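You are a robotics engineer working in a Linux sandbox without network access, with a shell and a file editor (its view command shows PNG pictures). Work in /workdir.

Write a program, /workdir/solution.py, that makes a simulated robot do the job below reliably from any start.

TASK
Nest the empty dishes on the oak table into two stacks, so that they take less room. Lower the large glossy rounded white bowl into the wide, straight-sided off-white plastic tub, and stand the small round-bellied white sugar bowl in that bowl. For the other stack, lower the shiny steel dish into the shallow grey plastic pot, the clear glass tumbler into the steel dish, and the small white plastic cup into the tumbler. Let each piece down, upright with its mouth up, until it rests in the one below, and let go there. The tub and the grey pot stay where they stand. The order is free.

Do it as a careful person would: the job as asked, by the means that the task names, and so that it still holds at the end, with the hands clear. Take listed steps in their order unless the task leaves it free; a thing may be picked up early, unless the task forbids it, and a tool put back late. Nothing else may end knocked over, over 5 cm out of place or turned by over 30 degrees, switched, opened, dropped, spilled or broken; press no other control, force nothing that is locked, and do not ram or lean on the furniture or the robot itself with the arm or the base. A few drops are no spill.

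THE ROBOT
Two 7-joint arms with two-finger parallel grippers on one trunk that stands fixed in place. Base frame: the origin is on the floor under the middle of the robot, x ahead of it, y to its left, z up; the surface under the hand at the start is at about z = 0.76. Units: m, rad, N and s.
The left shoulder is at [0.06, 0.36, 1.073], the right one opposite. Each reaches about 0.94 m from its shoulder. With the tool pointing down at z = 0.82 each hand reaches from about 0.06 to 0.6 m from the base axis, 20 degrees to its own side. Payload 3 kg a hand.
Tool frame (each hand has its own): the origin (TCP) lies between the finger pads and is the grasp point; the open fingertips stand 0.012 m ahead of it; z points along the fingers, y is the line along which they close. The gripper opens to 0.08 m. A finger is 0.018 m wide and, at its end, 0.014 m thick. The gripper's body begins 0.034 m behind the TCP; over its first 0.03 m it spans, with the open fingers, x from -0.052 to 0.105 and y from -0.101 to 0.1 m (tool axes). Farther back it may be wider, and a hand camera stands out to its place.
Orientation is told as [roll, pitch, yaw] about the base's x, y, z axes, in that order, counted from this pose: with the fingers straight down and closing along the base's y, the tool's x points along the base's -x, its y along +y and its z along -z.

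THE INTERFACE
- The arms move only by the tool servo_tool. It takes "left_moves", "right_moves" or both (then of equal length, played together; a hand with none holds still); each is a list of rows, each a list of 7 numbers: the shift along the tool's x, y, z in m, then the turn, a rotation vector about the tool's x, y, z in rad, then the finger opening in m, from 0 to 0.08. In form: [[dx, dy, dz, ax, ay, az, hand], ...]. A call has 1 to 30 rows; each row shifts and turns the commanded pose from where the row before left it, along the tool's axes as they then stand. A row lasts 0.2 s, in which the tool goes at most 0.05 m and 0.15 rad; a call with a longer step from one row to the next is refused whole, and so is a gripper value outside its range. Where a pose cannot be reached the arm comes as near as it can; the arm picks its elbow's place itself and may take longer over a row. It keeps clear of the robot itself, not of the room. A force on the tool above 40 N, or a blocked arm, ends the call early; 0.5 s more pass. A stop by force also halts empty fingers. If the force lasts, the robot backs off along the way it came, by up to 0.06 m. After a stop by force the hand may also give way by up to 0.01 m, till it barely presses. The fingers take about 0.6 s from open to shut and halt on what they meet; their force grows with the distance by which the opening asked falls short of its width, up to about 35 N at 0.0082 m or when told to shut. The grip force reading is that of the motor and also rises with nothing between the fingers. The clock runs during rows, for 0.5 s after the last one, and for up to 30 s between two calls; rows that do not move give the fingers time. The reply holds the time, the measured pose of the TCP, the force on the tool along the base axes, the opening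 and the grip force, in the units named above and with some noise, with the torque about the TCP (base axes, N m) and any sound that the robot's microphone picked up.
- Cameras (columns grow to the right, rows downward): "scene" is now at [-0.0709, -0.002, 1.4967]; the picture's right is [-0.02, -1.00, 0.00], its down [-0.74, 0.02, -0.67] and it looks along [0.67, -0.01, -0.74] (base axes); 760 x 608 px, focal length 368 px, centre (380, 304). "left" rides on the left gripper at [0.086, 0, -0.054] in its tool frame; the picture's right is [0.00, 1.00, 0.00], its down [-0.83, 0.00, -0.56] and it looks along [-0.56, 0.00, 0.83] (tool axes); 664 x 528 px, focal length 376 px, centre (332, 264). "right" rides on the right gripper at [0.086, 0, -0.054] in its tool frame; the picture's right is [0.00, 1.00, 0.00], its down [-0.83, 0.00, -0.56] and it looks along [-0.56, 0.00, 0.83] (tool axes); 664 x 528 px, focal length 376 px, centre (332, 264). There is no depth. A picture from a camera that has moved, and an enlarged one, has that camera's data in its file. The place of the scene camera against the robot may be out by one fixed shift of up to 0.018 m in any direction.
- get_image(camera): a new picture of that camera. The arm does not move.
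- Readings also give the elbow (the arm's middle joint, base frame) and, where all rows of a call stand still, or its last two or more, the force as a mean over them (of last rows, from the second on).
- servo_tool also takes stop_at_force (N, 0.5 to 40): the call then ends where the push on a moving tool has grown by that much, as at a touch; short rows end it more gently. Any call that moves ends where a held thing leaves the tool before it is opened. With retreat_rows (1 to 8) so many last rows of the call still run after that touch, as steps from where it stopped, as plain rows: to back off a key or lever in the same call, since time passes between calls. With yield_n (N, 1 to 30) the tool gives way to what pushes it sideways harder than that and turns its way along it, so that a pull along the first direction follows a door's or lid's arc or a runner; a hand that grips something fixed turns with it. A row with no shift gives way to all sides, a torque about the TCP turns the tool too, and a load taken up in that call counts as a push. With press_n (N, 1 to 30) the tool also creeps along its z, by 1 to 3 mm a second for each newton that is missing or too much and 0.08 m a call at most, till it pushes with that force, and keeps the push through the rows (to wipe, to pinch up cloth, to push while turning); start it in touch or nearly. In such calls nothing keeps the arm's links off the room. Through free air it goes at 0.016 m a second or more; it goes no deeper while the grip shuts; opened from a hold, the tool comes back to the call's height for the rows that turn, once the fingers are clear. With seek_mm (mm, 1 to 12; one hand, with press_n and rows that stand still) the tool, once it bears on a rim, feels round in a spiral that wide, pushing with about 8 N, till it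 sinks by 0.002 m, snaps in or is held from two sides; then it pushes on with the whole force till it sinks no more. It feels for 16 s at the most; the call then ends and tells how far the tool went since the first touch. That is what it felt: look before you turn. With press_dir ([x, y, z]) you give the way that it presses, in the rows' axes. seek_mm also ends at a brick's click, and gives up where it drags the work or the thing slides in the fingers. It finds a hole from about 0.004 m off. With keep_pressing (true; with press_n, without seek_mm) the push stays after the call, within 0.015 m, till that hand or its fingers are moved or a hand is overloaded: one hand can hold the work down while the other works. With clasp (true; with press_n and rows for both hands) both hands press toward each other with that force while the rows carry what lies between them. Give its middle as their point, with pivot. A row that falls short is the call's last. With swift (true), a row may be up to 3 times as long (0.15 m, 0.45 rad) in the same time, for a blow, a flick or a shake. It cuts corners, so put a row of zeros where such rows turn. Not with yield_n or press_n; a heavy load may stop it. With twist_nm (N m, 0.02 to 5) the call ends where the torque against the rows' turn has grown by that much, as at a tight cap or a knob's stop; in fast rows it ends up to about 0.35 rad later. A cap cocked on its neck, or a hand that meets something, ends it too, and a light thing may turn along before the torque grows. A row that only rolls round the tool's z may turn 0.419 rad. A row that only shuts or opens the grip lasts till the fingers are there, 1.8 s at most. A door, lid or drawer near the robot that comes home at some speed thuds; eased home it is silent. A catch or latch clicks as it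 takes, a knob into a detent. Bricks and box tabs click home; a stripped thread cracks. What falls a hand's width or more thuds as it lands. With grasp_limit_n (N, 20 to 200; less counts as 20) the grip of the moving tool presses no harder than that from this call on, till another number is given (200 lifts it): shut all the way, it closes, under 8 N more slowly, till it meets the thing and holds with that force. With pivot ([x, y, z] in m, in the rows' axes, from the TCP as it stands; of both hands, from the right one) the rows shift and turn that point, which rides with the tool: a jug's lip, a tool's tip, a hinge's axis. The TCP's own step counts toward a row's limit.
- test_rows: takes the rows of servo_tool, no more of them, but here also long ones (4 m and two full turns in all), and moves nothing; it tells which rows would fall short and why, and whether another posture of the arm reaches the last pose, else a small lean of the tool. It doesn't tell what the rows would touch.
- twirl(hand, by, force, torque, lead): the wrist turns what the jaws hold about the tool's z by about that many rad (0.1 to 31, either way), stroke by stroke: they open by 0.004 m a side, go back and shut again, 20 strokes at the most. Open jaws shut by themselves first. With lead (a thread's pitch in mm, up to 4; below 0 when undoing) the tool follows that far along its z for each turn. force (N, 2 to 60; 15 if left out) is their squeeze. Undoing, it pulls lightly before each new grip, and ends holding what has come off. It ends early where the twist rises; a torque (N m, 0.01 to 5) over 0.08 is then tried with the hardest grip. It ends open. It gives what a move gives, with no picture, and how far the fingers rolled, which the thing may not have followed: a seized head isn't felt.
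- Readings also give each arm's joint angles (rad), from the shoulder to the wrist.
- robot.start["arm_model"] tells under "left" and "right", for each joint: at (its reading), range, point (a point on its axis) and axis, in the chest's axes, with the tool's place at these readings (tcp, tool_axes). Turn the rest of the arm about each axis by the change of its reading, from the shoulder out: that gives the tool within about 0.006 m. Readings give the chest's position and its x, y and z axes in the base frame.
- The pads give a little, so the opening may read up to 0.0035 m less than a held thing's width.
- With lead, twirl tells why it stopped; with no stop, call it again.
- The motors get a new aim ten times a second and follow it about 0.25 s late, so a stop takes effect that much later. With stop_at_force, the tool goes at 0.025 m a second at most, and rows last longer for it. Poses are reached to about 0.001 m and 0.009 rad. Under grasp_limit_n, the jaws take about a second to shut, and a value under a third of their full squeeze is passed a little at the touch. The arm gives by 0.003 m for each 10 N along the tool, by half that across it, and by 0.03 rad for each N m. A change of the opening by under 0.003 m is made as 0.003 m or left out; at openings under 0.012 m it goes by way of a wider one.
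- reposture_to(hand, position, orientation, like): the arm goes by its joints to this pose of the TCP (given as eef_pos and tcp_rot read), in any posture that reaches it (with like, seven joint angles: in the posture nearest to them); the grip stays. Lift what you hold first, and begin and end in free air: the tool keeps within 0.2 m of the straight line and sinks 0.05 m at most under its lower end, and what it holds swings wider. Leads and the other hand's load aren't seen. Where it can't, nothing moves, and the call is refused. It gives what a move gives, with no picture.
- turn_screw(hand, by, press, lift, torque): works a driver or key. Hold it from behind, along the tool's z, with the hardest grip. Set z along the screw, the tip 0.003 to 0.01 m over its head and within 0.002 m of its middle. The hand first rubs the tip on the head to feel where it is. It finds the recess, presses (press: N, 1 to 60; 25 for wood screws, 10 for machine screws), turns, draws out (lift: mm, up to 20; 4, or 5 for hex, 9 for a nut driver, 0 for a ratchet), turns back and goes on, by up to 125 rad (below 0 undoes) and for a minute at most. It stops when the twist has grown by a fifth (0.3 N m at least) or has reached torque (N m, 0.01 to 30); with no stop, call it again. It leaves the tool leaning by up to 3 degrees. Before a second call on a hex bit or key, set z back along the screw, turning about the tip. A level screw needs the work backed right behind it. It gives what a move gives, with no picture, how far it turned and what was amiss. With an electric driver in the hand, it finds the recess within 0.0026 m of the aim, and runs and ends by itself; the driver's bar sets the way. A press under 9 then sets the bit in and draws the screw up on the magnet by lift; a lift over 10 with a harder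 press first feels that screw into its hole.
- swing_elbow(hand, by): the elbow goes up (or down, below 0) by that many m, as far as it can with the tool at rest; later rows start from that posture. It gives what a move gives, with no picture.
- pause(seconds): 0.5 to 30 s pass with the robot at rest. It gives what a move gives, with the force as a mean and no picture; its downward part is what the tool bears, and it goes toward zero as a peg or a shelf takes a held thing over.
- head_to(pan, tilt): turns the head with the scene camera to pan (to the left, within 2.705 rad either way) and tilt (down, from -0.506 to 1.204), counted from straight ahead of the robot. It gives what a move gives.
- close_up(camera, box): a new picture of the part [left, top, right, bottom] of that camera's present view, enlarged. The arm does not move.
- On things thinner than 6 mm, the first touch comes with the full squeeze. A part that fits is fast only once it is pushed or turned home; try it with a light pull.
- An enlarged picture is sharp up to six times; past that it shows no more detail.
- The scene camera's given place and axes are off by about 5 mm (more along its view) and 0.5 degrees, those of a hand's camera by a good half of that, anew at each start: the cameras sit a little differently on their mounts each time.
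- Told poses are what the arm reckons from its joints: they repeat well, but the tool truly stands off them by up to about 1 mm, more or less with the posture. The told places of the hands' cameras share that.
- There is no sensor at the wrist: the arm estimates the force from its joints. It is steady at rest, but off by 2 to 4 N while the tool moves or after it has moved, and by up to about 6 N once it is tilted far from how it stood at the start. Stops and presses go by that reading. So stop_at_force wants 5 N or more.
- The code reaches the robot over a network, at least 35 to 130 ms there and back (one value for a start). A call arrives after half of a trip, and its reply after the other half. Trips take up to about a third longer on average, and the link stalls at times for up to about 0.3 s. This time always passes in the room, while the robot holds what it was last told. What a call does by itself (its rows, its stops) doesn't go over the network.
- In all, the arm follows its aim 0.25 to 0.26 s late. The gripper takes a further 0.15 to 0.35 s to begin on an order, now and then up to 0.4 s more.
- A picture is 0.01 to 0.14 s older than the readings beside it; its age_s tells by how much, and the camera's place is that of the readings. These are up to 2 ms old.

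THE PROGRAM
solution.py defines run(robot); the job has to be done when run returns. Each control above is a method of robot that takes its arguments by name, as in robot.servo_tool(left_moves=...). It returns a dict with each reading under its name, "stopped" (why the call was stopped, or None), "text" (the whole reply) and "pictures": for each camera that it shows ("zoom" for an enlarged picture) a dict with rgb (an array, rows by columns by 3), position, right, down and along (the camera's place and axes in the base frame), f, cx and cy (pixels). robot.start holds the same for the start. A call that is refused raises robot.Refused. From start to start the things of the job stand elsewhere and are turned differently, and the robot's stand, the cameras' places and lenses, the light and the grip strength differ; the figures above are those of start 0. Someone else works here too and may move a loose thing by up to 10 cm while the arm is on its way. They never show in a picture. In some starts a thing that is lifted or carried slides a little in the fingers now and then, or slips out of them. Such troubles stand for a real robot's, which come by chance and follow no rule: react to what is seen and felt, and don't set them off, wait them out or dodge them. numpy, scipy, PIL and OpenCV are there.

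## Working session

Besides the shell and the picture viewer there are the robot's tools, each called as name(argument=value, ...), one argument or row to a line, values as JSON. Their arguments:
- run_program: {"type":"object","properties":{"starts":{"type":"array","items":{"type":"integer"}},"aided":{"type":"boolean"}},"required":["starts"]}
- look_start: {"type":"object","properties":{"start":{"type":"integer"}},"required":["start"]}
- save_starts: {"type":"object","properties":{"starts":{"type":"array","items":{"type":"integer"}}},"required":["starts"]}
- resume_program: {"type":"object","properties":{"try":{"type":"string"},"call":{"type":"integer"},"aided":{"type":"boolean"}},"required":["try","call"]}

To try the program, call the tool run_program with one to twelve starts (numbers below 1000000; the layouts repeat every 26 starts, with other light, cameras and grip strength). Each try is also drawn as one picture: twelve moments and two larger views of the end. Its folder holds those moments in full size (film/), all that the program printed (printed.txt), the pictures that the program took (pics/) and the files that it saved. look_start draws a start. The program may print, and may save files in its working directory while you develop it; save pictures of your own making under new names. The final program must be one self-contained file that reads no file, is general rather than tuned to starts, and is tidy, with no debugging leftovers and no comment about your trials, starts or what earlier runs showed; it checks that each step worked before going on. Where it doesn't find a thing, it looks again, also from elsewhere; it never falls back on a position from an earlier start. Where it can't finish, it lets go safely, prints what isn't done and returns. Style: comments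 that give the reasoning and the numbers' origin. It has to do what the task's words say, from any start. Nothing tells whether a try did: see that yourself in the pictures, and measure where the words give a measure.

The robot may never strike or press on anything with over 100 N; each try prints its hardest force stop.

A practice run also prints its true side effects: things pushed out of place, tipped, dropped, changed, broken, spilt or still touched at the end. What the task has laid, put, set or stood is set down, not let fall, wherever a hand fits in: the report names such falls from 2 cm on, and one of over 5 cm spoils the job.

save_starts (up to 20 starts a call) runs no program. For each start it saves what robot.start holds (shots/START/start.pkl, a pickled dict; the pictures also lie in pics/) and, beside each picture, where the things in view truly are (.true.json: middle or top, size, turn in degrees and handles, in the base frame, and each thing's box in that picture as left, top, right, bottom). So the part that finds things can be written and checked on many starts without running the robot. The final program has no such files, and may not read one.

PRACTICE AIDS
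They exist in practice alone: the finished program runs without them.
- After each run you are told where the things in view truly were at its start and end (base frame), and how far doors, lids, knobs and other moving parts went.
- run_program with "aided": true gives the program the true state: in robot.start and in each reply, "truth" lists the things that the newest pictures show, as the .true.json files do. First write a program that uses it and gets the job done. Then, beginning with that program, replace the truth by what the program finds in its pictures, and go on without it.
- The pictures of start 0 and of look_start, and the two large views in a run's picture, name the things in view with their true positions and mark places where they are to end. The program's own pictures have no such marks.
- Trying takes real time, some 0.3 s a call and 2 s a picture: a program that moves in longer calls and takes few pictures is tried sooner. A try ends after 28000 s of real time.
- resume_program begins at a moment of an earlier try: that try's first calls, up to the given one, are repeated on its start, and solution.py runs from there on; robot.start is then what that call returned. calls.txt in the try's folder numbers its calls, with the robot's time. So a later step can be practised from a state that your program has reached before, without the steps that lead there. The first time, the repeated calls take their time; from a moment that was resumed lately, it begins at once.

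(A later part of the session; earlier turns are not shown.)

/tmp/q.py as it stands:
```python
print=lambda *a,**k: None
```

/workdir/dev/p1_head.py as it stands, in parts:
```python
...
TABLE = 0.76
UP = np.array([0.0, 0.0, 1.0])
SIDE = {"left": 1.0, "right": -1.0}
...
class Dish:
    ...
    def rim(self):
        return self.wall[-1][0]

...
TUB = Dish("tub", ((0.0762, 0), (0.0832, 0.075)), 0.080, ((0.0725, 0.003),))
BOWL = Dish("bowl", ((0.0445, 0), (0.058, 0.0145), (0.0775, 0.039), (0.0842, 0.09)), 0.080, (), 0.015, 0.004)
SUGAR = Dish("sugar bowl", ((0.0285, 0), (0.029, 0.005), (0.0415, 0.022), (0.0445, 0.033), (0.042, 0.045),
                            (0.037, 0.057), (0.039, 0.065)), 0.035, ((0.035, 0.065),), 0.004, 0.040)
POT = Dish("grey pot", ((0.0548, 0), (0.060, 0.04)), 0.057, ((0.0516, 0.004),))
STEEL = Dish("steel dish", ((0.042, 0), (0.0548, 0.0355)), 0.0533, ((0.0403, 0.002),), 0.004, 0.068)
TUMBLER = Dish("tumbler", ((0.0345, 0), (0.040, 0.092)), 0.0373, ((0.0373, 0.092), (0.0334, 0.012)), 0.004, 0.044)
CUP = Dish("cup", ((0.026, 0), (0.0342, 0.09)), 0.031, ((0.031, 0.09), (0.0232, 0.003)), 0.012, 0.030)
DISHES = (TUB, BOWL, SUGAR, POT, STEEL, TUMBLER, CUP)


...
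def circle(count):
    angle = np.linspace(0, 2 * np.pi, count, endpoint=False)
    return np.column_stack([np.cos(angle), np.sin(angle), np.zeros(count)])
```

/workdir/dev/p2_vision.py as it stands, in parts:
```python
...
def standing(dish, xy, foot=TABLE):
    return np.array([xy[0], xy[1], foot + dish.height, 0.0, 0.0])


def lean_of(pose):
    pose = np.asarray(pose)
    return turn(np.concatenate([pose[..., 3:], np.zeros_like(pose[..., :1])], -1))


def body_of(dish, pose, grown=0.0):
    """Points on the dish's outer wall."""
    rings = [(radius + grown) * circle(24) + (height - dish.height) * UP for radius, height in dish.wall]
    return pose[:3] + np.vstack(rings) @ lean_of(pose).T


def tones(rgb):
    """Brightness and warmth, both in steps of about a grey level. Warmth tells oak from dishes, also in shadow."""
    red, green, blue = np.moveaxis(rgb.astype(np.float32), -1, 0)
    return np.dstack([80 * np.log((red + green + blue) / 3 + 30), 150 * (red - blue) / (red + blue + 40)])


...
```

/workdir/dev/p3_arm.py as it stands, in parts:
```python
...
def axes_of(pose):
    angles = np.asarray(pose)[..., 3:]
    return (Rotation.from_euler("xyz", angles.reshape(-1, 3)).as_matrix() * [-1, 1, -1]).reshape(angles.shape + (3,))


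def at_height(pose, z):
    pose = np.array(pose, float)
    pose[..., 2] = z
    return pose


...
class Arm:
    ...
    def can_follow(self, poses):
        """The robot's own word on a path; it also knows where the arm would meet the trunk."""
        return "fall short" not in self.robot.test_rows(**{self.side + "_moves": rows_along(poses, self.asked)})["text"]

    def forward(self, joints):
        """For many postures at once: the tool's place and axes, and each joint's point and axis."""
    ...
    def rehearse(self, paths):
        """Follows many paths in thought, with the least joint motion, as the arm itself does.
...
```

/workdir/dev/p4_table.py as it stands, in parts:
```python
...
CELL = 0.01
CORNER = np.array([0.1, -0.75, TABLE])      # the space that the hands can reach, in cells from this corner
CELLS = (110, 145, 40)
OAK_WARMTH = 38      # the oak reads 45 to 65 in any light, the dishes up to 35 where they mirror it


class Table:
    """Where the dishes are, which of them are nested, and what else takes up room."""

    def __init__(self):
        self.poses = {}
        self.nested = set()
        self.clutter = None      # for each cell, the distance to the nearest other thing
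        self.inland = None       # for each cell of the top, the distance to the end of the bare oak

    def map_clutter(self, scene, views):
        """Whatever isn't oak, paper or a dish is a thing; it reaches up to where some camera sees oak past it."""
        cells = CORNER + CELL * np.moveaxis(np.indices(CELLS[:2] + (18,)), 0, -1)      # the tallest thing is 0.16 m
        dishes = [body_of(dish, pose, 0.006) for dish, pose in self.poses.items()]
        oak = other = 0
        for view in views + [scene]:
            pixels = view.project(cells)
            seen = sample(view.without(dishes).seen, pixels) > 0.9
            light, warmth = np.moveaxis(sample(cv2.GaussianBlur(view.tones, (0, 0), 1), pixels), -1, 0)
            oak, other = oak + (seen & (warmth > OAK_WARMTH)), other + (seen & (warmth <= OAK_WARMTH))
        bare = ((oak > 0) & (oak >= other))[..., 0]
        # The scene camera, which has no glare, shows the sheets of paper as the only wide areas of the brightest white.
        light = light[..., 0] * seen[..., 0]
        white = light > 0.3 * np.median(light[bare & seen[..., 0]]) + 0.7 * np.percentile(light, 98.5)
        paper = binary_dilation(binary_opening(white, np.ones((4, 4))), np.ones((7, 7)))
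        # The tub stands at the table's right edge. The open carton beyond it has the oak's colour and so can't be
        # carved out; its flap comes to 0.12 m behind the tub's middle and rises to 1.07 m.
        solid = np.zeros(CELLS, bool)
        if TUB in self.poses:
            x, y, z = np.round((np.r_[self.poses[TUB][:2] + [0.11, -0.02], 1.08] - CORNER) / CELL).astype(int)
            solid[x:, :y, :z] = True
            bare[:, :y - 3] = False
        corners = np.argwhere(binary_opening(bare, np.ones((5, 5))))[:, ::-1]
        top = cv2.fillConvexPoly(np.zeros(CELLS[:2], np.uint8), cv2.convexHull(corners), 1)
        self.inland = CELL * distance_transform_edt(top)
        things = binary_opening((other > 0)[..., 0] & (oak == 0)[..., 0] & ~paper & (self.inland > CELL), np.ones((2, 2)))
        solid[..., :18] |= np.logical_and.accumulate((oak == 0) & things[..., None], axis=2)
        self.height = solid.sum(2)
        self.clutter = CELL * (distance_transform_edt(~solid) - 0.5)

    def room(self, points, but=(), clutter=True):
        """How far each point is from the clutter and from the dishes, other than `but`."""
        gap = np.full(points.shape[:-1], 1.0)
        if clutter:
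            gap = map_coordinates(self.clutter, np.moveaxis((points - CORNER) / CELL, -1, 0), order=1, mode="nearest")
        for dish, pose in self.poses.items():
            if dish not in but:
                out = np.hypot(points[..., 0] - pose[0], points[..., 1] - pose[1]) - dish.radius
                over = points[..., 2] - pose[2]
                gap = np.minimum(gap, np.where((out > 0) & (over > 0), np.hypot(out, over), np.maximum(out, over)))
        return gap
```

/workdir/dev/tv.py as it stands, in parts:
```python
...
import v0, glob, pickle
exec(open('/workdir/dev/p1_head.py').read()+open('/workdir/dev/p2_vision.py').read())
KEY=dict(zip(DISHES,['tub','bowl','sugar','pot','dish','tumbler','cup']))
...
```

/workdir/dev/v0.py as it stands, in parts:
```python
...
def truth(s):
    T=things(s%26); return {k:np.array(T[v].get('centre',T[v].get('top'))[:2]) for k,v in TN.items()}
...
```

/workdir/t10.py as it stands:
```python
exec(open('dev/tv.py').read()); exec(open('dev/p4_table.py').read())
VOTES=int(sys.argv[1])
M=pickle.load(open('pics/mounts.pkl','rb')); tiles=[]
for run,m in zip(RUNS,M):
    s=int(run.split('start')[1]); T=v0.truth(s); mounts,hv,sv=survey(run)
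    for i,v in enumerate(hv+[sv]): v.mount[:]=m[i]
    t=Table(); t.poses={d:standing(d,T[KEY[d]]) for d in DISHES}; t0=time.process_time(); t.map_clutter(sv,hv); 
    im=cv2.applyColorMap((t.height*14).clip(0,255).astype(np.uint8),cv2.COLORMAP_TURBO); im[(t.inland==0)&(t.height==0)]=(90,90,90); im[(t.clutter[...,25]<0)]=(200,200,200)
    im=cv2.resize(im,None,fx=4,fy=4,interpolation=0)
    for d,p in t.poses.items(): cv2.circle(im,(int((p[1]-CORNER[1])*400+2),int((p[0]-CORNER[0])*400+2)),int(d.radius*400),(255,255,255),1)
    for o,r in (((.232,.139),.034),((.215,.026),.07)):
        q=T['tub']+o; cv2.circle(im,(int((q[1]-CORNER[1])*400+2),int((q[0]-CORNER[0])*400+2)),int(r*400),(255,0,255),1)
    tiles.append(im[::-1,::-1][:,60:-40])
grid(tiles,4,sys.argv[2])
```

View /workdir/pics/a.png

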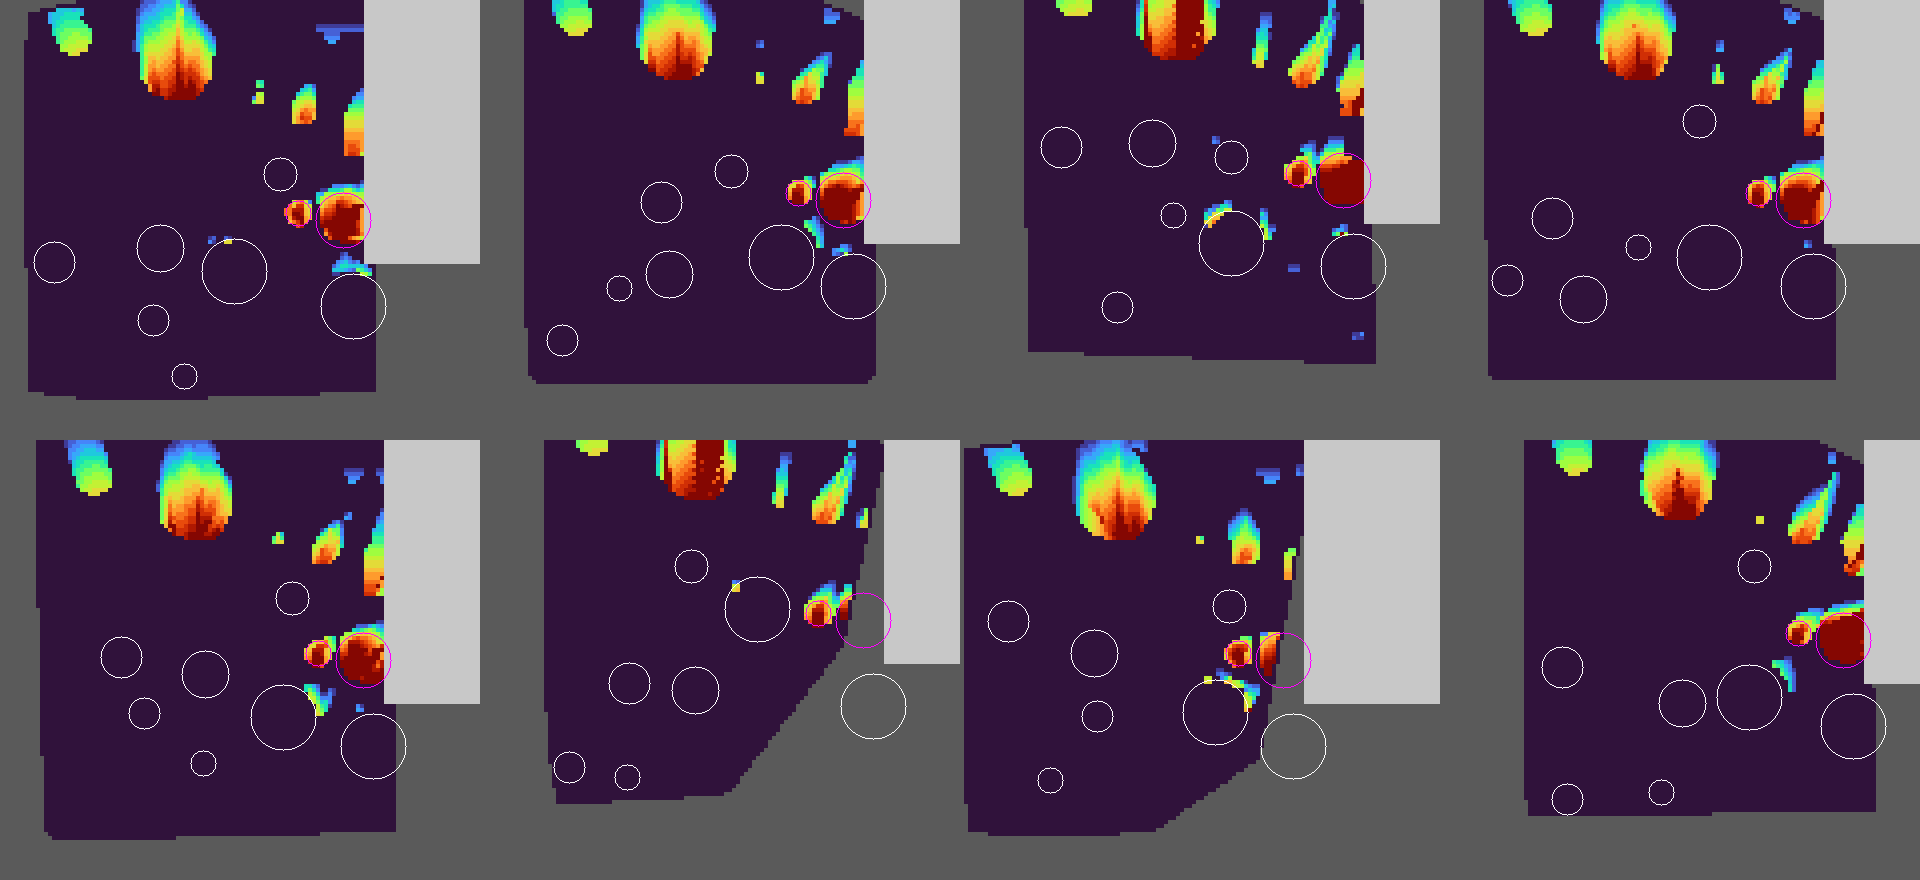

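```bash
cd /workdir; python - <<'E'
p=open('dev/p4_table.py').read()
a=p.index('OAK_WARMTH = 38'); b=p.index('class Table')
p=p[:a]+'\n\n'+p[b:]
p=p.replace('''            oak, other = oak + (seen & (warmth > OAK_WARMTH)), other + (seen & (warmth <= OAK_WARMTH))
''','''            warm = warmth > 0.68 * np.percentile(view.tones[..., 1], 90)      # a wall that mirrors oak reaches 0.6 of it
            oak, other = oak + (seen & warm), other + (seen & ~warm)
''')
p=p.replace('''        solid = np.zeros(CELLS, bool)
        if TUB''','''        solid, bare = np.zeros(CELLS, bool), binary_opening(bare, np.ones((5, 5)))
        if TUB''')
p=p.replace('''            bare[:, :y - 3] = False
        corners = np.argwhere(binary_opening(bare, np.ones((5, 5))))[:, ::-1]
        top = cv2.fillConvexPoly(np.zeros(CELLS[:2], np.uint8), cv2.convexHull(corners), 1)
''','''            bare[:, :y - 3], bare[x, y - 3] = False, True
        corners = cv2.boxPoints(cv2.minAreaRect(np.argwhere(bare)[:, ::-1].astype(np.float32)))
        top = cv2.fillConvexPoly(np.zeros(CELLS[:2], np.uint8), corners.round().astype(np.int32), 1)
''')
p=p.replace('''        things = binary_opening((other > 0)[..., 0] & (oak == 0)[..., 0] & ~paper & (self.inland > CELL), np.ones((2, 2)))
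''','''        things = ((other > 0) & (oak == 0))[..., 0] & ~paper & (self.inland > CELL)
        things = binary_opening(things & (self.room(cells[..., 0, :], clutter=False) > 0.015), np.ones((2, 2)))
''')
p=p.replace('''    def map_clutter''','''    def seat(self, dish):
        """Where a dish rests in the one below it."""
        below = BELOW[dish]
        return standing(dish, self.poses[below], self.poses[below][2] - below.height + dish.seat)

    def map_clutter''')
p=p.replace('''    def room(self''','''    def free_spots(self, dish):
        """Places on the top where the dish would stand with 0.05 m to spare all round."""
        spots = (CORNER + CELL * np.moveaxis(np.indices(CELLS[:2] + (1,)), 0, -1))[::4, ::4, 0]
        room = np.minimum(self.room(spots + 0.02 * UP, but=[dish]), self.inland[::4, ::4])
        return [standing(dish, xy) for xy in spots[room > dish.radius + 0.05]]

    def room(self''')
open('dev/p4_table.py','w').write(p)
p=open('dev/p1_head.py').read()
p=p.replace('''DISHES = (TUB, BOWL, SUGAR, POT, STEEL, TUMBLER, CUP)
''','''STACKS = ((TUB, BOWL, SUGAR), (POT, STEEL, TUMBLER, CUP))
DISHES = STACKS[0] + STACKS[1]
BELOW = {dish: below for stack in STACKS for below, dish in zip(stack, stack[1:])}


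class Setback(Exception):
    """A step didn't work out, and the table has to be looked over again."""
''')
open('dev/p1_head.py','w').write(p)
E
python t10.py 1 pics/a.png
cat > dev/p5_plan.py <<'E'
# ---------------------------------------------------------------- choosing the hand, the grip and the way

HIGH = 0.97      # with the tool here, the whole hand clears the tallest thing (0.92 m) however it leans
PARK = np.array([0.40, 0.45, 1.17, 0.0, 0.25, 0.0])      # the left hand's; out of the scene camera's way
PINCH_LEAN = 0.135      # the slope of the bowl's wall
# The gripper's body as boxes in the tool's axes: palm, cable block, camera, and the last link of the arm.
HAND_BOXES = (((-0.03, -0.102, -0.105), (0.03, 0.102, -0.034)), ((-0.054, -0.017, -0.09), (-0.03, 0.017, -0.046)),
              ((0.03, -0.022, -0.10), (0.11, 0.022, -0.046)), ((-0.07, -0.07, -0.15), (0.07, 0.07, -0.11)))
HAND = np.array([[x, y, high[2]] for low, high in HAND_BOXES
                 for x in np.linspace(low[0], high[0], 5) for y in np.linspace(low[1], high[1], 9)])
FINGERS = np.array([[x, side * y, z] for x in (-0.01, 0.01) for side in (-1, 1) for y, z in ((0.034, 0.012), (0.047, -0.026))])


def mirrored(pose, side):
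    return pose * [1, SIDE[side], 1, SIDE[side], 1, SIDE[side]]


def gripping(dish, pose, angles):
    """The tool's pose that holds a dish, for the tool's roll, pitch and yaw.

    The nested dishes leave no room for fingers between them, so the small ones are held from inside, by spreading
    the fingers with their tips 0.015 m below the rim. The bowl is too wide for that and is pinched by its wall.
    """
    angles = np.asarray(angles, float)
    roll, pitch, yaw = np.moveaxis(angles, -1, 0)[..., None]
    axes = axes_of(np.concatenate([0 * angles, angles], -1))
    if dish is BOWL:
        inward = np.sign(roll) * np.concatenate([-np.sin(yaw), np.cos(yaw), 0 * yaw], -1)
        offset = -0.0807 * inward - 0.008 * UP
    else:
        # The pads' middle, 0.0045 m ahead of the TCP, goes on the dish's axis; a leaning pad's upper corner stays
        # out of the dish, as the finger widens there.
        offset = (0.005 * np.abs(np.sin(pitch)) - 0.0075) * UP - 0.0045 * axes[..., 2]
    return np.concatenate([pose[:3] + offset @ lean_of(pose).T, angles], -1)


def through(stops, counts):
    """Paths through the stops (each an array of poses, one for each path), with so many steps from each to the next."""
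    stops = np.broadcast_arrays(*stops)
    return np.concatenate([np.linspace(a, b, n + 1, axis=1)[:, 1:] for a, b, n in zip(stops, stops[1:], counts)], 1)


def placed(points, poses):
    """Points given in the tool's axes, with the tool at these poses."""
    return poses[..., None, :3] + points @ np.swapaxes(axes_of(poses), -1, -2)


def want_of(room, ample, least):
    """A cost that is 0 with ample room, grows as room gets scarce, and forbids less than the least."""
    return np.where(room < least, np.inf, np.clip((ample - room) / (ample - least), 0, 1) ** 2)


@dataclass
class Route:
    arm: Arm
    take: np.ndarray      # the tool's roll, pitch and yaw where it takes the dish
    yaw: float            # its yaw where it sets the dish down
    lift: float           # how high the dish's foot is carried
    cost: float


def route_costs(arm, table, dish, paths):
    """What speaks against each path: joints near their ends, and little room round the hand and the wrist."""
    margin, skeleton = arm.rehearse(paths)
    own = next(stack[:stack.index(dish) + 1] for stack in STACKS if dish in stack)
    own = [other for other in own if other in (dish, BELOW[dish]) or other in table.nested]
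    hand = placed(HAND, paths)
    room = np.minimum(table.room(hand, own).min((1, 2)), table.room(skeleton[:, :, 3:]).min((1, 2)) - 0.07)
    if dish is BOWL:
        room = np.minimum(room, table.room(placed(FINGERS, paths), own).min((1, 2)))
    snug = table.room(hand, [dish], clutter=False).min((1, 2))      # over the bowl, the palm has only 0.009 m
    return want_of(margin, 0.5, 0.06) + 2 * want_of(room, 0.04, 0.006) + want_of(snug, 0.003, 0.002)


def routes(arm, table, dish, start, goal):
    """Ways for this hand to take a dish at `start` and set it down at `goal`, best first."""
    # Leaning the tool adds up to 0.09 m to the reach; the lean has to stay while the dish is held.
    leans = [(roll, pitch) for roll in ((-PINCH_LEAN, PINCH_LEAN) if dish is BOWL else (0,))
             for pitch in ((0, -0.2, 0.2) if dish is BOWL else (0, -0.2, 0.2, -0.38, 0.38, -0.55, 0.55))]
    yaws = np.arange(-4.0, 3.01, 0.2)
    angles = np.array([[*lean, yaw] for lean in leans for yaw in yaws])
    ends = []
    for pose in (start, goal):
        low = gripping(dish, pose, angles)
        ends.append(route_costs(arm, table, dish, through([arm.pose, at_height(low, HIGH), low], (12, 2))))
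        ends[-1] = ends[-1].reshape(len(leans), -1) + 0.02 * np.abs(yaws)
    pairs = ends[0][:, :, None] + ends[1][:, None] + 0.05 * np.abs(yaws[:, None] - yaws)
    pairs += 2 * np.abs(np.array(leans)[:, 1, None, None])
    best = [index for index in zip(*np.unravel_index(np.argsort(pairs, None)[:30], pairs.shape)) if pairs[index] < np.inf]
    # A dish is carried no higher than it has to be, in case it slips.
    lowest = max(start[2] - dish.height, TABLE) + 0.025
    found = [Route(arm, np.r_[leans[lean], yaws[first]], yaws[last], lift, pairs[lean, first, last] + 5 * (lift - lowest))
             for lean, first, last in best for lift in np.arange(lowest, 0.96, 0.02)]
    if not found:
        return []
    stops = np.array([route_stops(route, dish, start, goal) for route in found])
    paths = through([arm.pose, *np.moveaxis(stops, 1, 0)], (12, 2, 2, 14, 2, 2))
    costs = route_costs(arm, table, dish, paths)
    for route, stop, path, cost in zip(found, stops, paths, costs):
        load = (body_of(dish, start) - stop[1, :3]) @ axes_of(stop[1])
        room = table.room(placed(load, path[15:30]), [dish]).min()
        route.cost += cost + want_of(room, 0.03, 0.015)
    return sorted((route for route in found if route.cost < np.inf), key=lambda route: route.cost)


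def route_stops(route, dish, start, goal):
    """The tool's poses: high over the dish, holding it, lifted, over the goal, down there, and high again."""
    take, give = gripping(dish, start, route.take), gripping(dish, goal, np.r_[route.take[:2], route.yaw])
    carry = take[2] + route.lift - (start[2] - dish.height)
    return [at_height(take, HIGH), take, at_height(take, carry), at_height(give, carry), give, at_height(give, HIGH)]


def best_route(arms, table, dish, start, goal):
    found = sorted((route for arm in arms for route in routes(arm, table, dish, start, goal)), key=lambda route: route.cost)
    for route in found[:40:4]:
        stops = [stop[None] for stop in route_stops(route, dish, start, goal)]
        if route.arm.can_follow(np.vstack([route.arm.pose, through([route.arm.pose, *stops], (10, 1, 1, 12, 1, 1))[0]])):
            return route
    return None


def route_to_nest(arms, table, dish):
    """The route to the dish's seat, or else to a free spot from where there is one; and that spot, if any.

    A far dish is only reached with a leaning tool or by the other hand, and has to be taken anew on the way.
    """
    start, seat = table.poses[dish], table.seat(dish)
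    route = best_route(arms, table, dish, start, seat)
    if route:
        return route, None
    # Both hands reach best about 0.55 m ahead of the trunk.
    spots = sorted(table.free_spots(dish),
                   key=lambda spot: np.hypot(spot[0] - 0.55, spot[1]) + 0.3 * np.linalg.norm(spot[:2] - start[:2]))
    for spot in spots[:24:3]:
        route = best_route(arms, table, dish, start, spot)
        if route and best_route(arms, table, dish, spot, seat):
            return route, spot
    raise Setback(f"no hand can take the {dish.name} to the {BELOW[dish].name}")


E
cat > t12.py <<'E'
import sys,time,pickle; sys.path.insert(0,'/workdir/dev'); import v0
exec(''.join(open(f'/workdir/dev/{f}.py').read() for f in ('p1_head','p2_vision','p3_arm','p4_table','p5_plan')))
KEY=dict(zip(DISHES,['tub','bowl','sugar','pot','dish','tumbler','cup']))
class R: pass
Arm.can_follow=lambda s,p:True
def world(s):
    r=R(); r.start=pickle.load(open(f'/workdir/shots/{s}/start.pkl','rb')); arms=[Arm(r,h) for h in SIDE]
    for a in arms:
        q=a.joints[None]
        for p in np.linspace(a.pose,mirrored(PARK,a.side),30):
            for _ in range(2):
                pl,ax,pts,sp=a.forward(q); e=np.hstack([p[:3]-pl,Rotation.from_matrix(axes_of(p)@ax.transpose(0,2,1)).as_rotvec()])
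                J=np.concatenate([np.cross(sp,pl[:,None]-pts),sp],2)[0].T; q=q+np.linalg.pinv(J)@e[0]
        a.joints=q[0]; a.pose=mirrored(PARK,a.side)
    T=v0.truth(s); t=Table(); t.poses={d:standing(d,T[KEY[d]]) for d in DISHES}
    c=CORNER+CELL*np.moveaxis(np.indices(CELLS),0,-1); rel=c[...,:2]-T['tub']; solid=(rel[...,0]>.11)&(rel[...,1]<-.02)&(c[...,2]<1.08)
    for o,r_,z in (((.232,.139),.034,.93),((.215,.026),.07,.93),((.51,.13),.035,.91),((.52,.24),.015,.86),((.63,.44),.1,.93)): solid|=(np.linalg.norm(rel-o,axis=-1)<r_)&(c[...,2]<z)
    t.clutter=CELL*(distance_transform_edt(~solid)-.5); rel=rel[:,:,0]; t.inland=CELL*distance_transform_edt((rel[...,0]>-.22)&(rel[...,1]>-.05)&(rel[...,1]<.82))
    return arms,t
if __name__=='__main__':
  for s in range(26):
    arms,t=world(s); t0=time.process_time(); out=[]
    for d in BELOW:
        for _ in range(2):
            try: r,spot=route_to_nest(arms,t,d)
            except Setback as e: out.append(KEY[d][:3]+':FAIL'); t.poses[d]=t.seat(d); t.nested.add(d); break
            out.append('%s:%s p%+.1f y%+.1f>%+.1f h%.2f c%.1f%s'%(KEY[d][:3],r.arm.side[0],r.take[1],r.take[2],r.yaw,r.lift,r.cost,'' if spot is None else ' VIA'))
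            t.poses[d]=t.seat(d) if spot is None else spot
            if spot is None: t.nested.add(d); break
    print(s,' | '.join(out),'%.0fs'%(time.process_time()-t0),flush=True)
E
python t12.py
```

```text
0 bow:l p+0.0 y-2.2>-1.8 h0.87 c1.5 | sug:r p+0.2 y+1.2>+1.2 h0.95 c4.4 VIA | sug:r p+0.0 y+1.8>+2.2 h0.95 c5.1 | dis:l p+0.0 y+0.0>+0.0 h0.85 c1.2 | tum:r p+0.0 y+0.0>+0.0 h0.85 c0.9 | cup:r p+0.0 y+1.2>+1.2 h0.91 c1.4 15s
1 bow:r p+0.0 y-0.8>-0.2 h0.87 c1.9 | sug:l p+0.2 y-3.2>-1.8 h0.85 c1.5 VIA | sug:r p+0.0 y+2.8>+2.0 h0.95 c4.2 | dis:l p+0.0 y+0.0>+0.0 h0.85 c1.2 | tum:l p+0.0 y+0.8>+0.8 h0.85 c0.8 | cup:r p+0.0 y+2.0>+2.0 h0.91 c1.3 15s
2 bow:r p+0.0 y-0.4>-0.2 h0.87 c1.6 | sug:l p-0.6 y-0.4>-2.8 h0.79 c4.1 VIA | sug:r p+0.0 y+0.0>+0.0 h0.91 c4.7 | dis:l p+0.0 y+0.0>+0.0 h0.85 c1.2 | tum:l p+0.0 y+1.4>+1.4 h0.83 c1.3 | cup:l p+0.0 y-0.2>-0.2 h0.91 c1.2 14s
3 bow:l p+0.0 y-2.6>-2.6 h0.87 c1.7 | sug:l p+0.0 y+0.0>+0.0 h0.91 c4.8 | dis:l p+0.0 y-1.0>-1.0 h0.89 c1.4 | tum:l p+0.0 y+0.0>+0.0 h0.85 c0.8 | cup:r p+0.0 y+0.0>+0.0 h0.91 c1.2 9s
4 bow:l p+0.0 y+0.0>+0.2 h0.87 c1.6 | sug:l p-0.2 y-0.4>-0.4 h0.79 c1.1 VIA | sug:r p+0.0 y+1.2>+2.2 h0.95 c5.2 | dis:l p+0.0 y+1.0>+1.0 h0.85 c1.2 | tum:r p+0.0 y+0.0>+0.0 h0.83 c0.9 | cup:l p+0.0 y+0.0>+0.0 h0.91 c1.1 16s
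5 bow:r p+0.0 y-0.6>-0.2 h0.87 c1.5 | sug:r p+0.2 y+3.0>+2.6 h0.95 c5.7 | dis:l p+0.0 y+0.0>+0.0 h0.85 c1.2 | tum:r p+0.0 y+0.0>+0.0 h0.89 c1.4 | cup:r p+0.0 y+0.0>+0.0 h0.91 c1.2 9s
6 bow:l p+0.0 y-2.6>-2.2 h0.87 c1.6 | sug:l p+0.0 y+0.0>+0.0 h0.79 c0.6 VIA | sug:r p+0.0 y+2.8>+2.2 h0.95 c4.4 | dis:l p+0.0 y-1.2>-1.2 h0.85 c1.2 | tum:r p+0.0 y+0.0>+0.0 h0.85 c0.9 | cup:r p+0.0 y+1.4>+1.4 h0.91 c1.2 14s
7 bow:r p+0.0 y-0.6>+0.0 h0.87 c1.6 | sug:r p+0.0 y-0.2>+2.2 h0.95 c4.5 | dis:l p+0.0 y-0.6>-0.6 h0.85 c1.2 | tum:r p+0.0 y+0.0>+0.0 h0.89 c1.1 | cup:l p+0.0 y+0.0>+0.0 h0.91 c1.1 10s
8 bow:r p+0.0 y-0.6>-0.4 h0.87 c1.5 | sug:r p+0.0 y-0.2>-0.2 h0.95 c5.0 | dis:l p-0.2 y-0.4>-0.4 h0.85 c2.6 | tum:l p-0.2 y+0.4>-0.4 h0.87 c2.2 | cup:l p-0.2 y-0.4>-0.4 h0.89 c2.5 8s
9 bow:r p+0.0 y-0.4>+0.0 h0.87 c1.5 | sug:r p-0.4 y+0.4>+2.2 h0.79 c2.6 VIA | sug:r p+0.0 y+2.4>+2.0 h0.95 c4.0 | dis:l p+0.0 y-0.8>-0.8 h0.85 c1.2 | tum:r p+0.0 y+0.0>+0.0 h0.89 c1.1 | cup:l p+0.0 y+0.0>+0.0 h0.91 c1.2 13s
10 bow:r p+0.0 y-0.4>-0.2 h0.87 c1.6 | sug:r p+0.0 y+0.0>+0.0 h0.79 c0.6 VIA | sug:r p+0.0 y+1.2>+2.2 h0.91 c4.5 | dis:l p+0.0 y+0.0>+0.0 h0.85 c1.2 | tum:l p+0.0 y+0.0>+0.0 h0.85 c0.8 | cup:l p+0.0 y-1.6>-1.6 h0.91 c1.3 15s
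11 bow:r p+0.0 y-0.2>-0.2 h0.87 c1.6 | sug:r p+0.0 y+1.8>+2.0 h0.91 c4.4 | dis:l p+0.0 y+0.0>+0.0 h0.85 c1.2 | tum:r p+0.0 y+0.0>+0.0 h0.85 c0.9 | cup:r p+0.0 y+0.0>+0.0 h0.91 c1.2 9s
12 bow:r p+0.0 y-0.2>-0.2 h0.87 c1.6 | sug:r p+0.0 y-0.4>-0.4 h0.79 c0.6 VIA | sug:r p+0.0 y+2.8>+2.2 h0.95 c4.4 | dis:l p+0.0 y+0.0>+0.0 h0.85 c1.2 | tum:l p+0.0 y+0.0>+0.0 h0.85 c0.8 | cup:r p+0.0 y+0.0>+0.0 h0.89 c1.1 15s
13 bow:r p+0.0 y-0.4>+0.0 h0.87 c1.5 | sug:l p-0.4 y-0.4>-1.0 h0.83 c2.7 VIA | sug:r p+0.0 y+2.4>+0.8 h0.95 c4.3 | dis:l p+0.0 y+0.0>+0.0 h0.85 c1.2 | tum:r p+0.0 y+0.0>+0.0 h0.85 c1.0 | cup:l p+0.0 y+0.4>+0.4 h0.89 c1.0 14s
14 bow:r p+0.0 y-0.8>-0.4 h0.87 c1.6 | sug:l p-0.2 y-0.4>-0.6 h0.79 c1.7 VIA | sug:r p+0.0 y-0.6>-0.6 h0.91 c4.7 | dis:l p+0.0 y+0.0>+0.0 h0.85 c1.2 | tum:r p+0.0 y+0.0>+0.0 h0.89 c1.1 | cup:l p+0.0 y+0.0>+0.0 h0.91 c1.2 13s
15 bow:l p+0.0 y-0.2>+0.0 h0.87 c1.6 | sug:l p-0.2 y-0.4>-0.4 h0.79 c2.1 VIA | sug:r p+0.0 y+1.2>+0.6 h0.93 c5.0 | dis:l p+0.0 y-0.2>-0.2 h0.85 c1.2 | tum:r p+0.0 y+0.0>+0.0 h0.85 c0.9 | cup:r p+0.0 y+1.0>+1.0 h0.91 c1.2 16s
16 bow:l p+0.0 y+0.0>+0.0 h0.87 c1.6 | sug:l p-0.2 y-0.6>-1.2 h0.79 c1.1 VIA | sug:r p+0.2 y+0.4>-0.4 h0.95 c5.8 | dis:l p+0.0 y+0.0>+0.0 h0.85 c1.2 | tum:l p+0.0 y-3.2>-3.2 h0.85 c0.9 | cup:l p+0.0 y+0.6>+0.6 h0.89 c1.2 27s
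17 bow:r p+0.0 y-0.4>+0.0 h0.87 c1.5 | sug:r p-0.4 y+0.2>-0.2 h0.79 c3.8 VIA | sug:r p+0.0 y+1.8>+1.8 h0.95 c4.5 | dis:l p+0.0 y+0.0>+0.0 h0.85 c1.2 | tum:l p+0.0 y-3.0>-3.0 h0.85 c0.9 | cup:r p+0.0 y+0.0>+0.0 h0.91 c1.2 14s
18 bow:r p+0.0 y-0.8>-0.8 h0.87 c1.6 | sug:l p-0.2 y-0.4>-0.2 h0.85 c1.5 VIA | sug:r p+0.0 y+0.0>+0.0 h0.91 c4.7 | dis:l p+0.0 y+0.0>+0.0 h0.85 c1.2 | tum:l p+0.0 y+0.0>+0.0 h0.85 c0.8 | cup:l p+0.0 y+0.0>+0.0 h0.91 c1.1 13s
19 bow:r p+0.0 y-0.2>-0.2 h0.91 c2.6 | sug:l p+0.6 y-3.4>-1.0 h0.85 c5.0 VIA | sug:r p+0.0 y+2.2>+2.2 h0.91 c4.5 | dis:l p+0.0 y+0.0>+0.0 h0.85 c1.2 | tum:r p-0.2 y+2.2>+1.4 h0.85 c1.5 | cup:l p+0.0 y-0.6>-0.6 h0.91 c1.2 14s
20 bow:l p+0.0 y-0.2>+0.0 h0.87 c1.6 | sug:r p+0.0 y+1.4>+1.2 h0.85 c2.2 VIA | sug:r p+0.0 y+1.6>+2.2 h0.95 c5.1 | dis:l p+0.0 y-0.4>-0.4 h0.85 c1.2 | tum:l p+0.0 y+0.0>+0.0 h0.85 c0.8 | cup:l p+0.0 y+0.0>+0.0 h0.91 c1.1 14s
21 bow:r p+0.0 y+1.0>+1.0 h0.79 c1.1 VIA | bow:r p+0.0 y-0.6>-0.6 h0.91 c2.4 | sug:l p-0.6 y-0.4>-0.8 h0.79 c4.5 VIA | sug:r p+0.0 y+0.0>+0.0 h0.91 c4.8 | dis:r p+0.0 y+0.0>+0.0 h0.85 c1.2 | tum:r p+0.0 y+0.0>+0.0 h0.85 c0.9 | cup:r p+0.0 y+0.0>+0.0 h0.91 c1.2 18s
22 bow:l p+0.0 y+0.0>+0.0 h0.87 c1.8 | sug:FAIL | dis:l p+0.0 y-0.6>-0.6 h0.85 c1.2 | tum:l p+0.0 y+0.0>+0.0 h0.85 c0.8 | cup:r p-0.2 y+0.8>+0.8 h0.89 c2.2 15s
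23 bow:r p+0.0 y-0.6>+0.0 h0.87 c1.6 | sug:r p+0.0 y+0.2>+0.6 h0.79 c1.8 VIA | sug:r p+0.0 y+1.8>+2.2 h0.91 c4.6 | dis:l p+0.0 y-0.4>-0.4 h0.85 c1.2 | tum:r p+0.0 y+0.0>+0.0 h0.85 c0.9 | cup:l p+0.0 y-0.4>-0.4 h0.89 c1.2 14s
24 bow:r p+0.0 y-0.2>-0.2 h0.87 c1.6 | sug:r p-0.2 y+0.2>+0.2 h0.79 c1.6 VIA | sug:r p+0.0 y+1.4>+2.4 h0.91 c4.5 | dis:l p+0.0 y+0.0>+0.0 h0.85 c1.2 | tum:r p+0.0 y+0.0>+0.0 h0.85 c1.0 | cup:r p+0.0 y+0.2>+0.2 h0.89 c1.1 13s
25 bow:r p+0.0 y-0.4>+0.0 h0.87 c1.6 | sug:r p+0.0 y+3.0>+3.0 h0.87 c2.8 VIA | sug:r p+0.0 y+2.0>+2.0 h0.95 c4.4 | dis:l p+0.0 y+0.0>+0.0 h0.85 c1.2 | tum:r p+0.0 y+0.0>+0.0 h0.85 c0.9 | cup:r p+0.0 y+1.4>+1.4 h0.91 c1.3 14s
```

```bash
cd /workdir; python - <<'E'
p=open('dev/p5_plan.py').read()
a=p.index("# The gripper's body"); b=p.index('FINGERS =')
p=p[:a]+'''# The underside of the gripper's body in the tool's axes: palm, cable block and camera, then the arm's last link.
HAND = np.vstack([[[x, y, z] for x in np.linspace(*xs, 5) for y in np.linspace(-half, half, count)] for xs, half, count, z in
                  (((-0.03, 0.03), 0.102, 11, -0.034), ((-0.054, -0.03), 0.017, 3, -0.046), ((0.03, 0.11), 0.022, 3, -0.046))]
                 + [0.075 * circle(16) - 0.11 * UP])
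'''+p[b:]
p=p.replace('''    own = [other for other in own if other in (dish, BELOW[dish]) or other in table.nested]
''','')
a=p.index("    best = [index"); b=p.index('def route_stops')
p=p[:a]+'''    best = [index for index in zip(*np.unravel_index(np.argsort(pairs, None)[:120], pairs.shape)) if pairs[index] < np.inf]
    if not best:
        return []
    lift = carrying_height(table, dish, start, goal)
    found = [Route(arm, np.r_[leans[lean], yaws[first]], yaws[last], lift + more, pairs[lean, first, last] + 10 * more)
             for lean, first, last in best for more in (0, 0.04)]
    stops = np.array([route_stops(route, dish, start, goal) for route in found])
    paths = through([arm.pose, *np.moveaxis(stops, 1, 0)], (12, 2, 2, 14, 2, 2))
    for route, stop, path, cost in zip(found, stops, paths, route_costs(arm, table, dish, paths)):
        load = (body_of(dish, start) - stop[1, :3]) @ axes_of(stop[1])
        route.cost += cost + want_of(table.room(placed(load, path[17:30]), [dish]).min(), 0.02, 0.01)
    return sorted((route for route in found if route.cost < np.inf), key=lambda route: route.cost)


def carrying_height(table, dish, start, goal):
    """How high the dish's foot has to pass to clear everything by 0.025 m: no higher, in case it slips."""
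    for lift in np.arange(start[2] - dish.height + 0.025, 0.97, 0.005):
        load = [body_of(dish, standing(dish, xy, lift)) for xy in np.linspace(start[:2], goal[:2], 20)[1:]]
        if table.room(np.array(load), [dish]).min() > 0.025:
            break
    return lift


'''+p[b:]
open('dev/p5_plan.py','w').write(p)
E
python t12.py | sed 's/ p+0.0//g; s/ y+0.0>+0.0//g'
```

```text
0 bow:l y-2.2>-2.2 h0.86 c1.1 | sug:r p+0.2 y+1.2>+1.2 h0.94 c3.6 VIA | sug:r y+2.0>+2.2 h0.89 c4.6 | dis:l h0.83 c0.9 | tum:r h0.83 c0.6 | cup:r y+1.2>+1.2 h0.89 c0.8 9s
1 bow:r y-0.6>-0.2 h0.97 c1.1 | sug:l p+0.2 y-3.2>-1.8 h0.83 c1.2 VIA | sug:r y+2.0>+2.0 h0.89 c3.7 | dis:l h0.83 c0.9 | tum:l y+0.8>+0.8 h0.83 c0.5 | cup:r y+2.0>+2.0 h0.89 c0.7 9s
2 bow:r y-0.2>-0.2 h0.97 c1.1 | sug:l p-0.6 y-0.4>-2.8 h0.79 c4.1 VIA | sug:r h0.89 c4.1 | dis:l h0.83 c0.9 | tum:l y+1.4>+1.4 h0.83 c1.0 | cup:l y-0.2>-0.2 h0.89 c0.6 8s
3 bow:l y-2.6>-2.6 h0.97 c1.1 | sug:l h0.89 c4.3 | dis:l y-1.0>-1.0 h0.88 c0.9 | tum:l h0.83 c0.5 | cup:r h0.89 c0.6 6s
4 bow:l h0.86 c1.1 | sug:l p-0.2 y-0.4>-0.4 h0.79 c1.1 VIA | sug:r y+1.6>+2.2 h0.89 c4.7 | dis:l y+1.0>+1.0 h0.83 c0.9 | tum:r h0.83 c0.6 | cup:l h0.89 c0.5 10s
5 bow:r y-0.6>-0.2 h0.86 c1.1 | sug:l h0.83 c0.6 VIA | sug:r h0.89 c4.1 | dis:l h0.83 c0.9 | tum:r h0.88 c0.9 | cup:r h0.89 c0.6 10s
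6 bow:r y+1.6>-0.2 h0.86 c1.1 | sug:l h0.79 c0.6 VIA | sug:r y+2.2>+2.2 h0.89 c3.9 | dis:l y-1.2>-1.2 h0.83 c0.9 | tum:r h0.83 c0.6 | cup:r y+1.4>+1.4 h0.89 c0.6 9s
7 bow:r y+1.0>-0.2 h0.86 c1.1 | sug:r y-0.2>+2.2 h0.95 c3.6 | dis:l y-0.6>-0.6 h0.83 c0.9 | tum:r h0.88 c0.6 | cup:l h0.89 c0.5 6s
8 bow:r y-0.6>-0.4 h0.97 c1.1 | sug:r y-0.2>-0.2 h0.94 c4.2 | dis:l p-0.2 y-0.4>-0.4 h0.83 c2.4 | tum:l p-0.2 y+0.4>-0.4 h0.87 c1.7 | cup:l p-0.2 y-0.4>-0.4 h0.89 c1.9 5s
9 bow:l h0.86 c1.1 | sug:r p-0.4 y+0.4>+1.8 h0.79 c2.6 VIA | sug:r y+2.8>+2.0 h0.89 c3.6 | dis:l y-0.8>-0.8 h0.83 c0.9 | tum:r h0.87 c0.6 | cup:l h0.89 c0.6 8s
10 bow:r y-0.2>-0.2 h0.97 c1.0 | sug:r y-0.2>+2.2 h0.90 c4.0 | dis:l h0.83 c0.9 | tum:l h0.83 c0.5 | cup:l y-1.6>-1.6 h0.89 c0.7 6s
11 bow:r y+1.0>-0.4 h0.97 c1.1 | sug:r y+0.6>+2.2 h0.89 c3.8 | dis:l h0.83 c0.9 | tum:r h0.83 c0.6 | cup:r h0.89 c0.6 6s
12 bow:r y-0.4>-0.2 h0.97 c1.0 | sug:r y-0.4>+2.2 h0.94 c3.9 | dis:l h0.83 c0.9 | tum:l h0.83 c0.5 | cup:r h0.89 c0.5 6s
13 bow:r y+1.4>-0.2 h0.86 c1.1 | sug:l p-0.4 y-0.4>-1.0 h0.82 c2.5 VIA | sug:r y+2.6>+0.8 h0.89 c3.8 | dis:l h0.83 c0.9 | tum:r h0.83 c0.7 | cup:l y+0.4>+0.4 h0.89 c0.4 8s
14 bow:r y-0.8>-0.4 h0.97 c1.0 | sug:l p-0.2 y-0.4>-0.6 h0.79 c1.7 VIA | sug:r y-0.6>-0.6 h0.89 c4.2 | dis:l h0.83 c0.9 | tum:r h0.88 c0.6 | cup:l h0.89 c0.6 8s
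15 bow:l y-0.2>-0.2 h0.86 c1.1 | sug:l p-0.4 y-0.2>-0.2 h0.79 c2.0 VIA | sug:r y+1.0>+0.6 h0.89 c4.5 | dis:l y-0.2>-0.2 h0.83 c0.9 | tum:r h0.83 c0.6 | cup:r y+1.0>+1.0 h0.89 c0.6 9s
16 bow:l h0.86 c1.2 | sug:l p-0.2 y-0.2>-0.2 h0.79 c1.1 VIA | sug:r y+0.2>+2.2 h0.89 c4.8 | dis:l h0.83 c0.9 | tum:l y-3.2>-3.2 h0.83 c0.6 | cup:l y+0.6>+0.6 h0.89 c0.6 9s
17 bow:r y+1.4>-0.2 h0.86 c1.1 | sug:r p-0.4 y+0.2>+1.2 h0.79 c3.6 VIA | sug:r y+1.8>+1.8 h0.89 c3.9 | dis:l h0.83 c0.9 | tum:l y-3.0>-3.0 h0.83 c0.6 | cup:r h0.89 c0.6 8s
18 bow:r y-0.8>-0.8 h0.97 c1.1 | sug:l p-0.2 y-0.4>-0.2 h0.83 c1.2 VIA | sug:r h0.89 c4.2 | dis:l h0.83 c0.9 | tum:l h0.83 c0.5 | cup:l h0.89 c0.5 8s
19 bow:r y-0.8>-0.2 h0.97 c1.2 | sug:l p+0.6 y-3.4>-1.0 h0.83 c4.7 VIA | sug:r y+2.2>+2.2 h0.89 c3.9 | dis:l h0.83 c0.9 | tum:r p-0.2 y+2.2>+1.4 h0.83 c1.2 | cup:l y-0.6>-0.6 h0.89 c0.6 8s
20 bow:l y-0.2>-0.2 h0.86 c1.2 | sug:r y+1.4>+2.2 h0.99 c5.0 | dis:l y-0.4>-0.4 h0.83 c0.9 | tum:l h0.83 c0.5 | cup:l h0.89 c0.5 6s
21 bow:r y+0.4>-0.2 h1.01 c1.7 | sug:l p-0.6 y-0.4>-0.8 h0.79 c4.5 VIA | sug:r h0.89 c4.2 | dis:r h0.83 c0.9 | tum:r h0.83 c0.6 | cup:r h0.89 c0.6 8s
22 bow:l h0.97 c1.1 | sug:FAIL | dis:l y-0.6>-0.6 h0.83 c0.9 | tum:l h0.83 c0.5 | cup:r p-0.2 y+0.8>+0.8 h0.89 c1.6 9s
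23 bow:r y+1.0>-0.2 h0.86 c1.1 | sug:r p-0.2 y+0.0>+1.8 h0.95 c4.7 | dis:l y-0.4>-0.4 h0.83 c0.9 | tum:r h0.83 c0.6 | cup:l y-0.4>-0.4 h0.89 c0.6 6s
24 bow:r y-0.4>-0.2 h0.97 c1.1 | sug:r p-0.2 y+0.2>+0.2 h0.79 c1.6 VIA | sug:r y+1.4>+2.4 h0.89 c3.9 | dis:l h0.83 c0.9 | tum:r h0.83 c0.7 | cup:r y+0.2>+0.2 h0.89 c0.5 8s
25 bow:r y+0.8>-0.4 h0.97 c1.1 | sug:r p-0.2 y-0.4>+2.0 h1.01 c5.0 | dis:l h0.83 c0.9 | tum:r h0.83 c0.6 | cup:r y+1.4>+1.4 h0.89 c0.7 6s
```

```bash
cd /workdir; python - <<'E'
p=open('dev/p5_plan.py').read()
a=p.index('    for lift in np.arange(start[2]'); b=p.index('def route_stops')
p=p[:a]+'''    lifts = np.arange(start[2] - dish.height + 0.025, 0.97, 0.005)
    load = np.vstack([body_of(dish, standing(dish, xy, 0)) for xy in np.linspace(start[:2], goal[:2], 20)[1:]])
    room = table.room(load + lifts[:, None, None] * UP, [dish]).min(1)
    return lifts[np.argmax(room > min(0.025, room.max() - 0.002))]


'''+p[b:]
open('dev/p5_plan.py','w').write(p)
E
cat > t13.py <<'E'
exec(open('t12.py').read().split("if __name__")[0])
for s,d,side,pitch,where in ((10,SUGAR,1,0,'seat'),(10,STEEL,0,0,'seat'),(22,SUGAR,0,-.55,'start'),(22,SUGAR,1,-.55,'start'),(22,SUGAR,0,-.7,'start'),(22,SUGAR,1,-.7,'start')):
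    arms,t=world(s); arm=arms[side]; t.poses[BOWL]=t.seat(BOWL)
    pose=t.seat(d) if where=='seat' else t.poses[d]; yaws=np.arange(-3,3,.4) if where=='seat' else np.arange(-1,1,.2)
    low=gripping(d,pose,[[0,pitch,y] for y in yaws]); paths=through([arm.pose,at_height(low,HIGH),low],(12,2))
    m,sk=arm.rehearse(paths); own=[TUB,BOWL,SUGAR] if d is SUGAR else [POT,STEEL]
    np.set_printoptions(linewidth=200,precision=3,suppress=True)
    print(s,d.name,side,pitch,pose[:3]); print(' margin',m); print(' hand',t.room(placed(HAND,paths),own).min((1,2))); print(' skel',t.room(sk[:,:,3:]).min((1,2))-.07); print(' snug',t.room(placed(HAND,paths),[d],False).min((1,2)))
E
python t13.py
```

```text
10 sugar bowl 1 0 [ 0.479 -0.49   0.844]
 margin [ 0.     0.     0.139  0.435  0.435  0.435  0.435  0.435  0.436  0.436  0.437  0.438  0.439  0.438 -1.   ]
 hand [0.009 0.019 0.006 0.007 0.006 0.033 0.033 0.033 0.033 0.024 0.004 0.007 0.009 0.023 0.   ]
 skel [0.009 0.007 0.007 0.007 0.007 0.007 0.007 0.007 0.007 0.007 0.008 0.008 0.008 0.01  0.012]
 snug [0.01 0.01 0.01 0.01 0.01 0.01 0.01 0.01 0.01 0.01 0.01 0.01 0.01 0.01 0.01]
10 steel dish 0 0 [0.552 0.002 0.799]
 margin [0.635 0.648 0.657 0.665 0.67  0.674 0.676 0.676 0.674 0.661 0.241 0.    0.    0.    0.   ]
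 hand [0.053 0.021 0.022 0.018 0.044 0.02  0.014 0.017 0.047 0.019 0.022 0.02  0.049 0.067 0.07 ]
 skel [0.027 0.027 0.027 0.027 0.027 0.027 0.027 0.027 0.026 0.026 0.026 0.026 0.027 0.03  0.034]
 snug [0.03  0.021 0.022 0.018 0.03  0.02  0.014 0.017 0.03  0.019 0.022 0.02  0.03  0.03  0.03 ]
22 sugar bowl 0 -0.55 [ 0.778 -0.129  0.825]
 margin [ 0.341  0.392  0.402  0.377  0.317  0.205 -0.048 -0.495 -1.    -1.   ]
 hand [-0.005 -0.005 -0.005 -0.005 -0.005 -0.005 -0.005 -0.005 -0.005 -0.005]
 skel [ 0.006 -0.005 -0.016 -0.027 -0.036 -0.043 -0.044 -0.048 -0.033 -0.065]
 snug [0.175 0.181 0.189 0.195 0.186 0.182 0.178 0.177 0.178 0.18 ]
22 sugar bowl 1 -0.55 [ 0.778 -0.129  0.825]
 margin [0.305 0.447 0.617 0.736 0.736 0.671 0.624 0.642 0.735 0.737]
 hand [-0.005 -0.005 -0.005 -0.005 -0.005 -0.005 -0.005 -0.005 -0.005 -0.005]
 skel [ 0.003 -0.008 -0.019 -0.03  -0.039 -0.044 -0.045 -0.042 -0.036 -0.028]
 snug [0.175 0.181 0.186 0.179 0.174 0.17  0.168 0.169 0.168 0.169]
22 sugar bowl 0 -0.7 [ 0.778 -0.129  0.825]
 margin [ 0.47   0.511  0.511  0.478  0.42   0.33   0.163 -0.088 -1.    -1.   ]
 hand [-0.005 -0.005 -0.005 -0.005 -0.005 -0.005 -0.005 -0.005 -0.005 -0.005]
 skel [ 0.008 -0.005 -0.019 -0.032 -0.044 -0.054 -0.057 -0.058 -0.068 -0.075]
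 snug [0.179 0.183 0.188 0.187 0.178 0.174 0.17  0.169 0.17  0.172]
22 sugar bowl 1 -0.7 [ 0.778 -0.129  0.825]
 margin [0.148 0.233 0.333 0.472 0.64  0.472 0.397 0.402 0.566 0.706]
 hand [-0.005 -0.005 -0.005 -0.005 -0.005 -0.005 -0.005 -0.005 -0.005 -0.005]
 skel [ 0.005 -0.008 -0.021 -0.034 -0.046 -0.056 -0.058 -0.053 -0.045 -0.034]
 snug [0.179 0.183 0.174 0.167 0.162 0.158 0.156 0.158 0.156 0.157]
```

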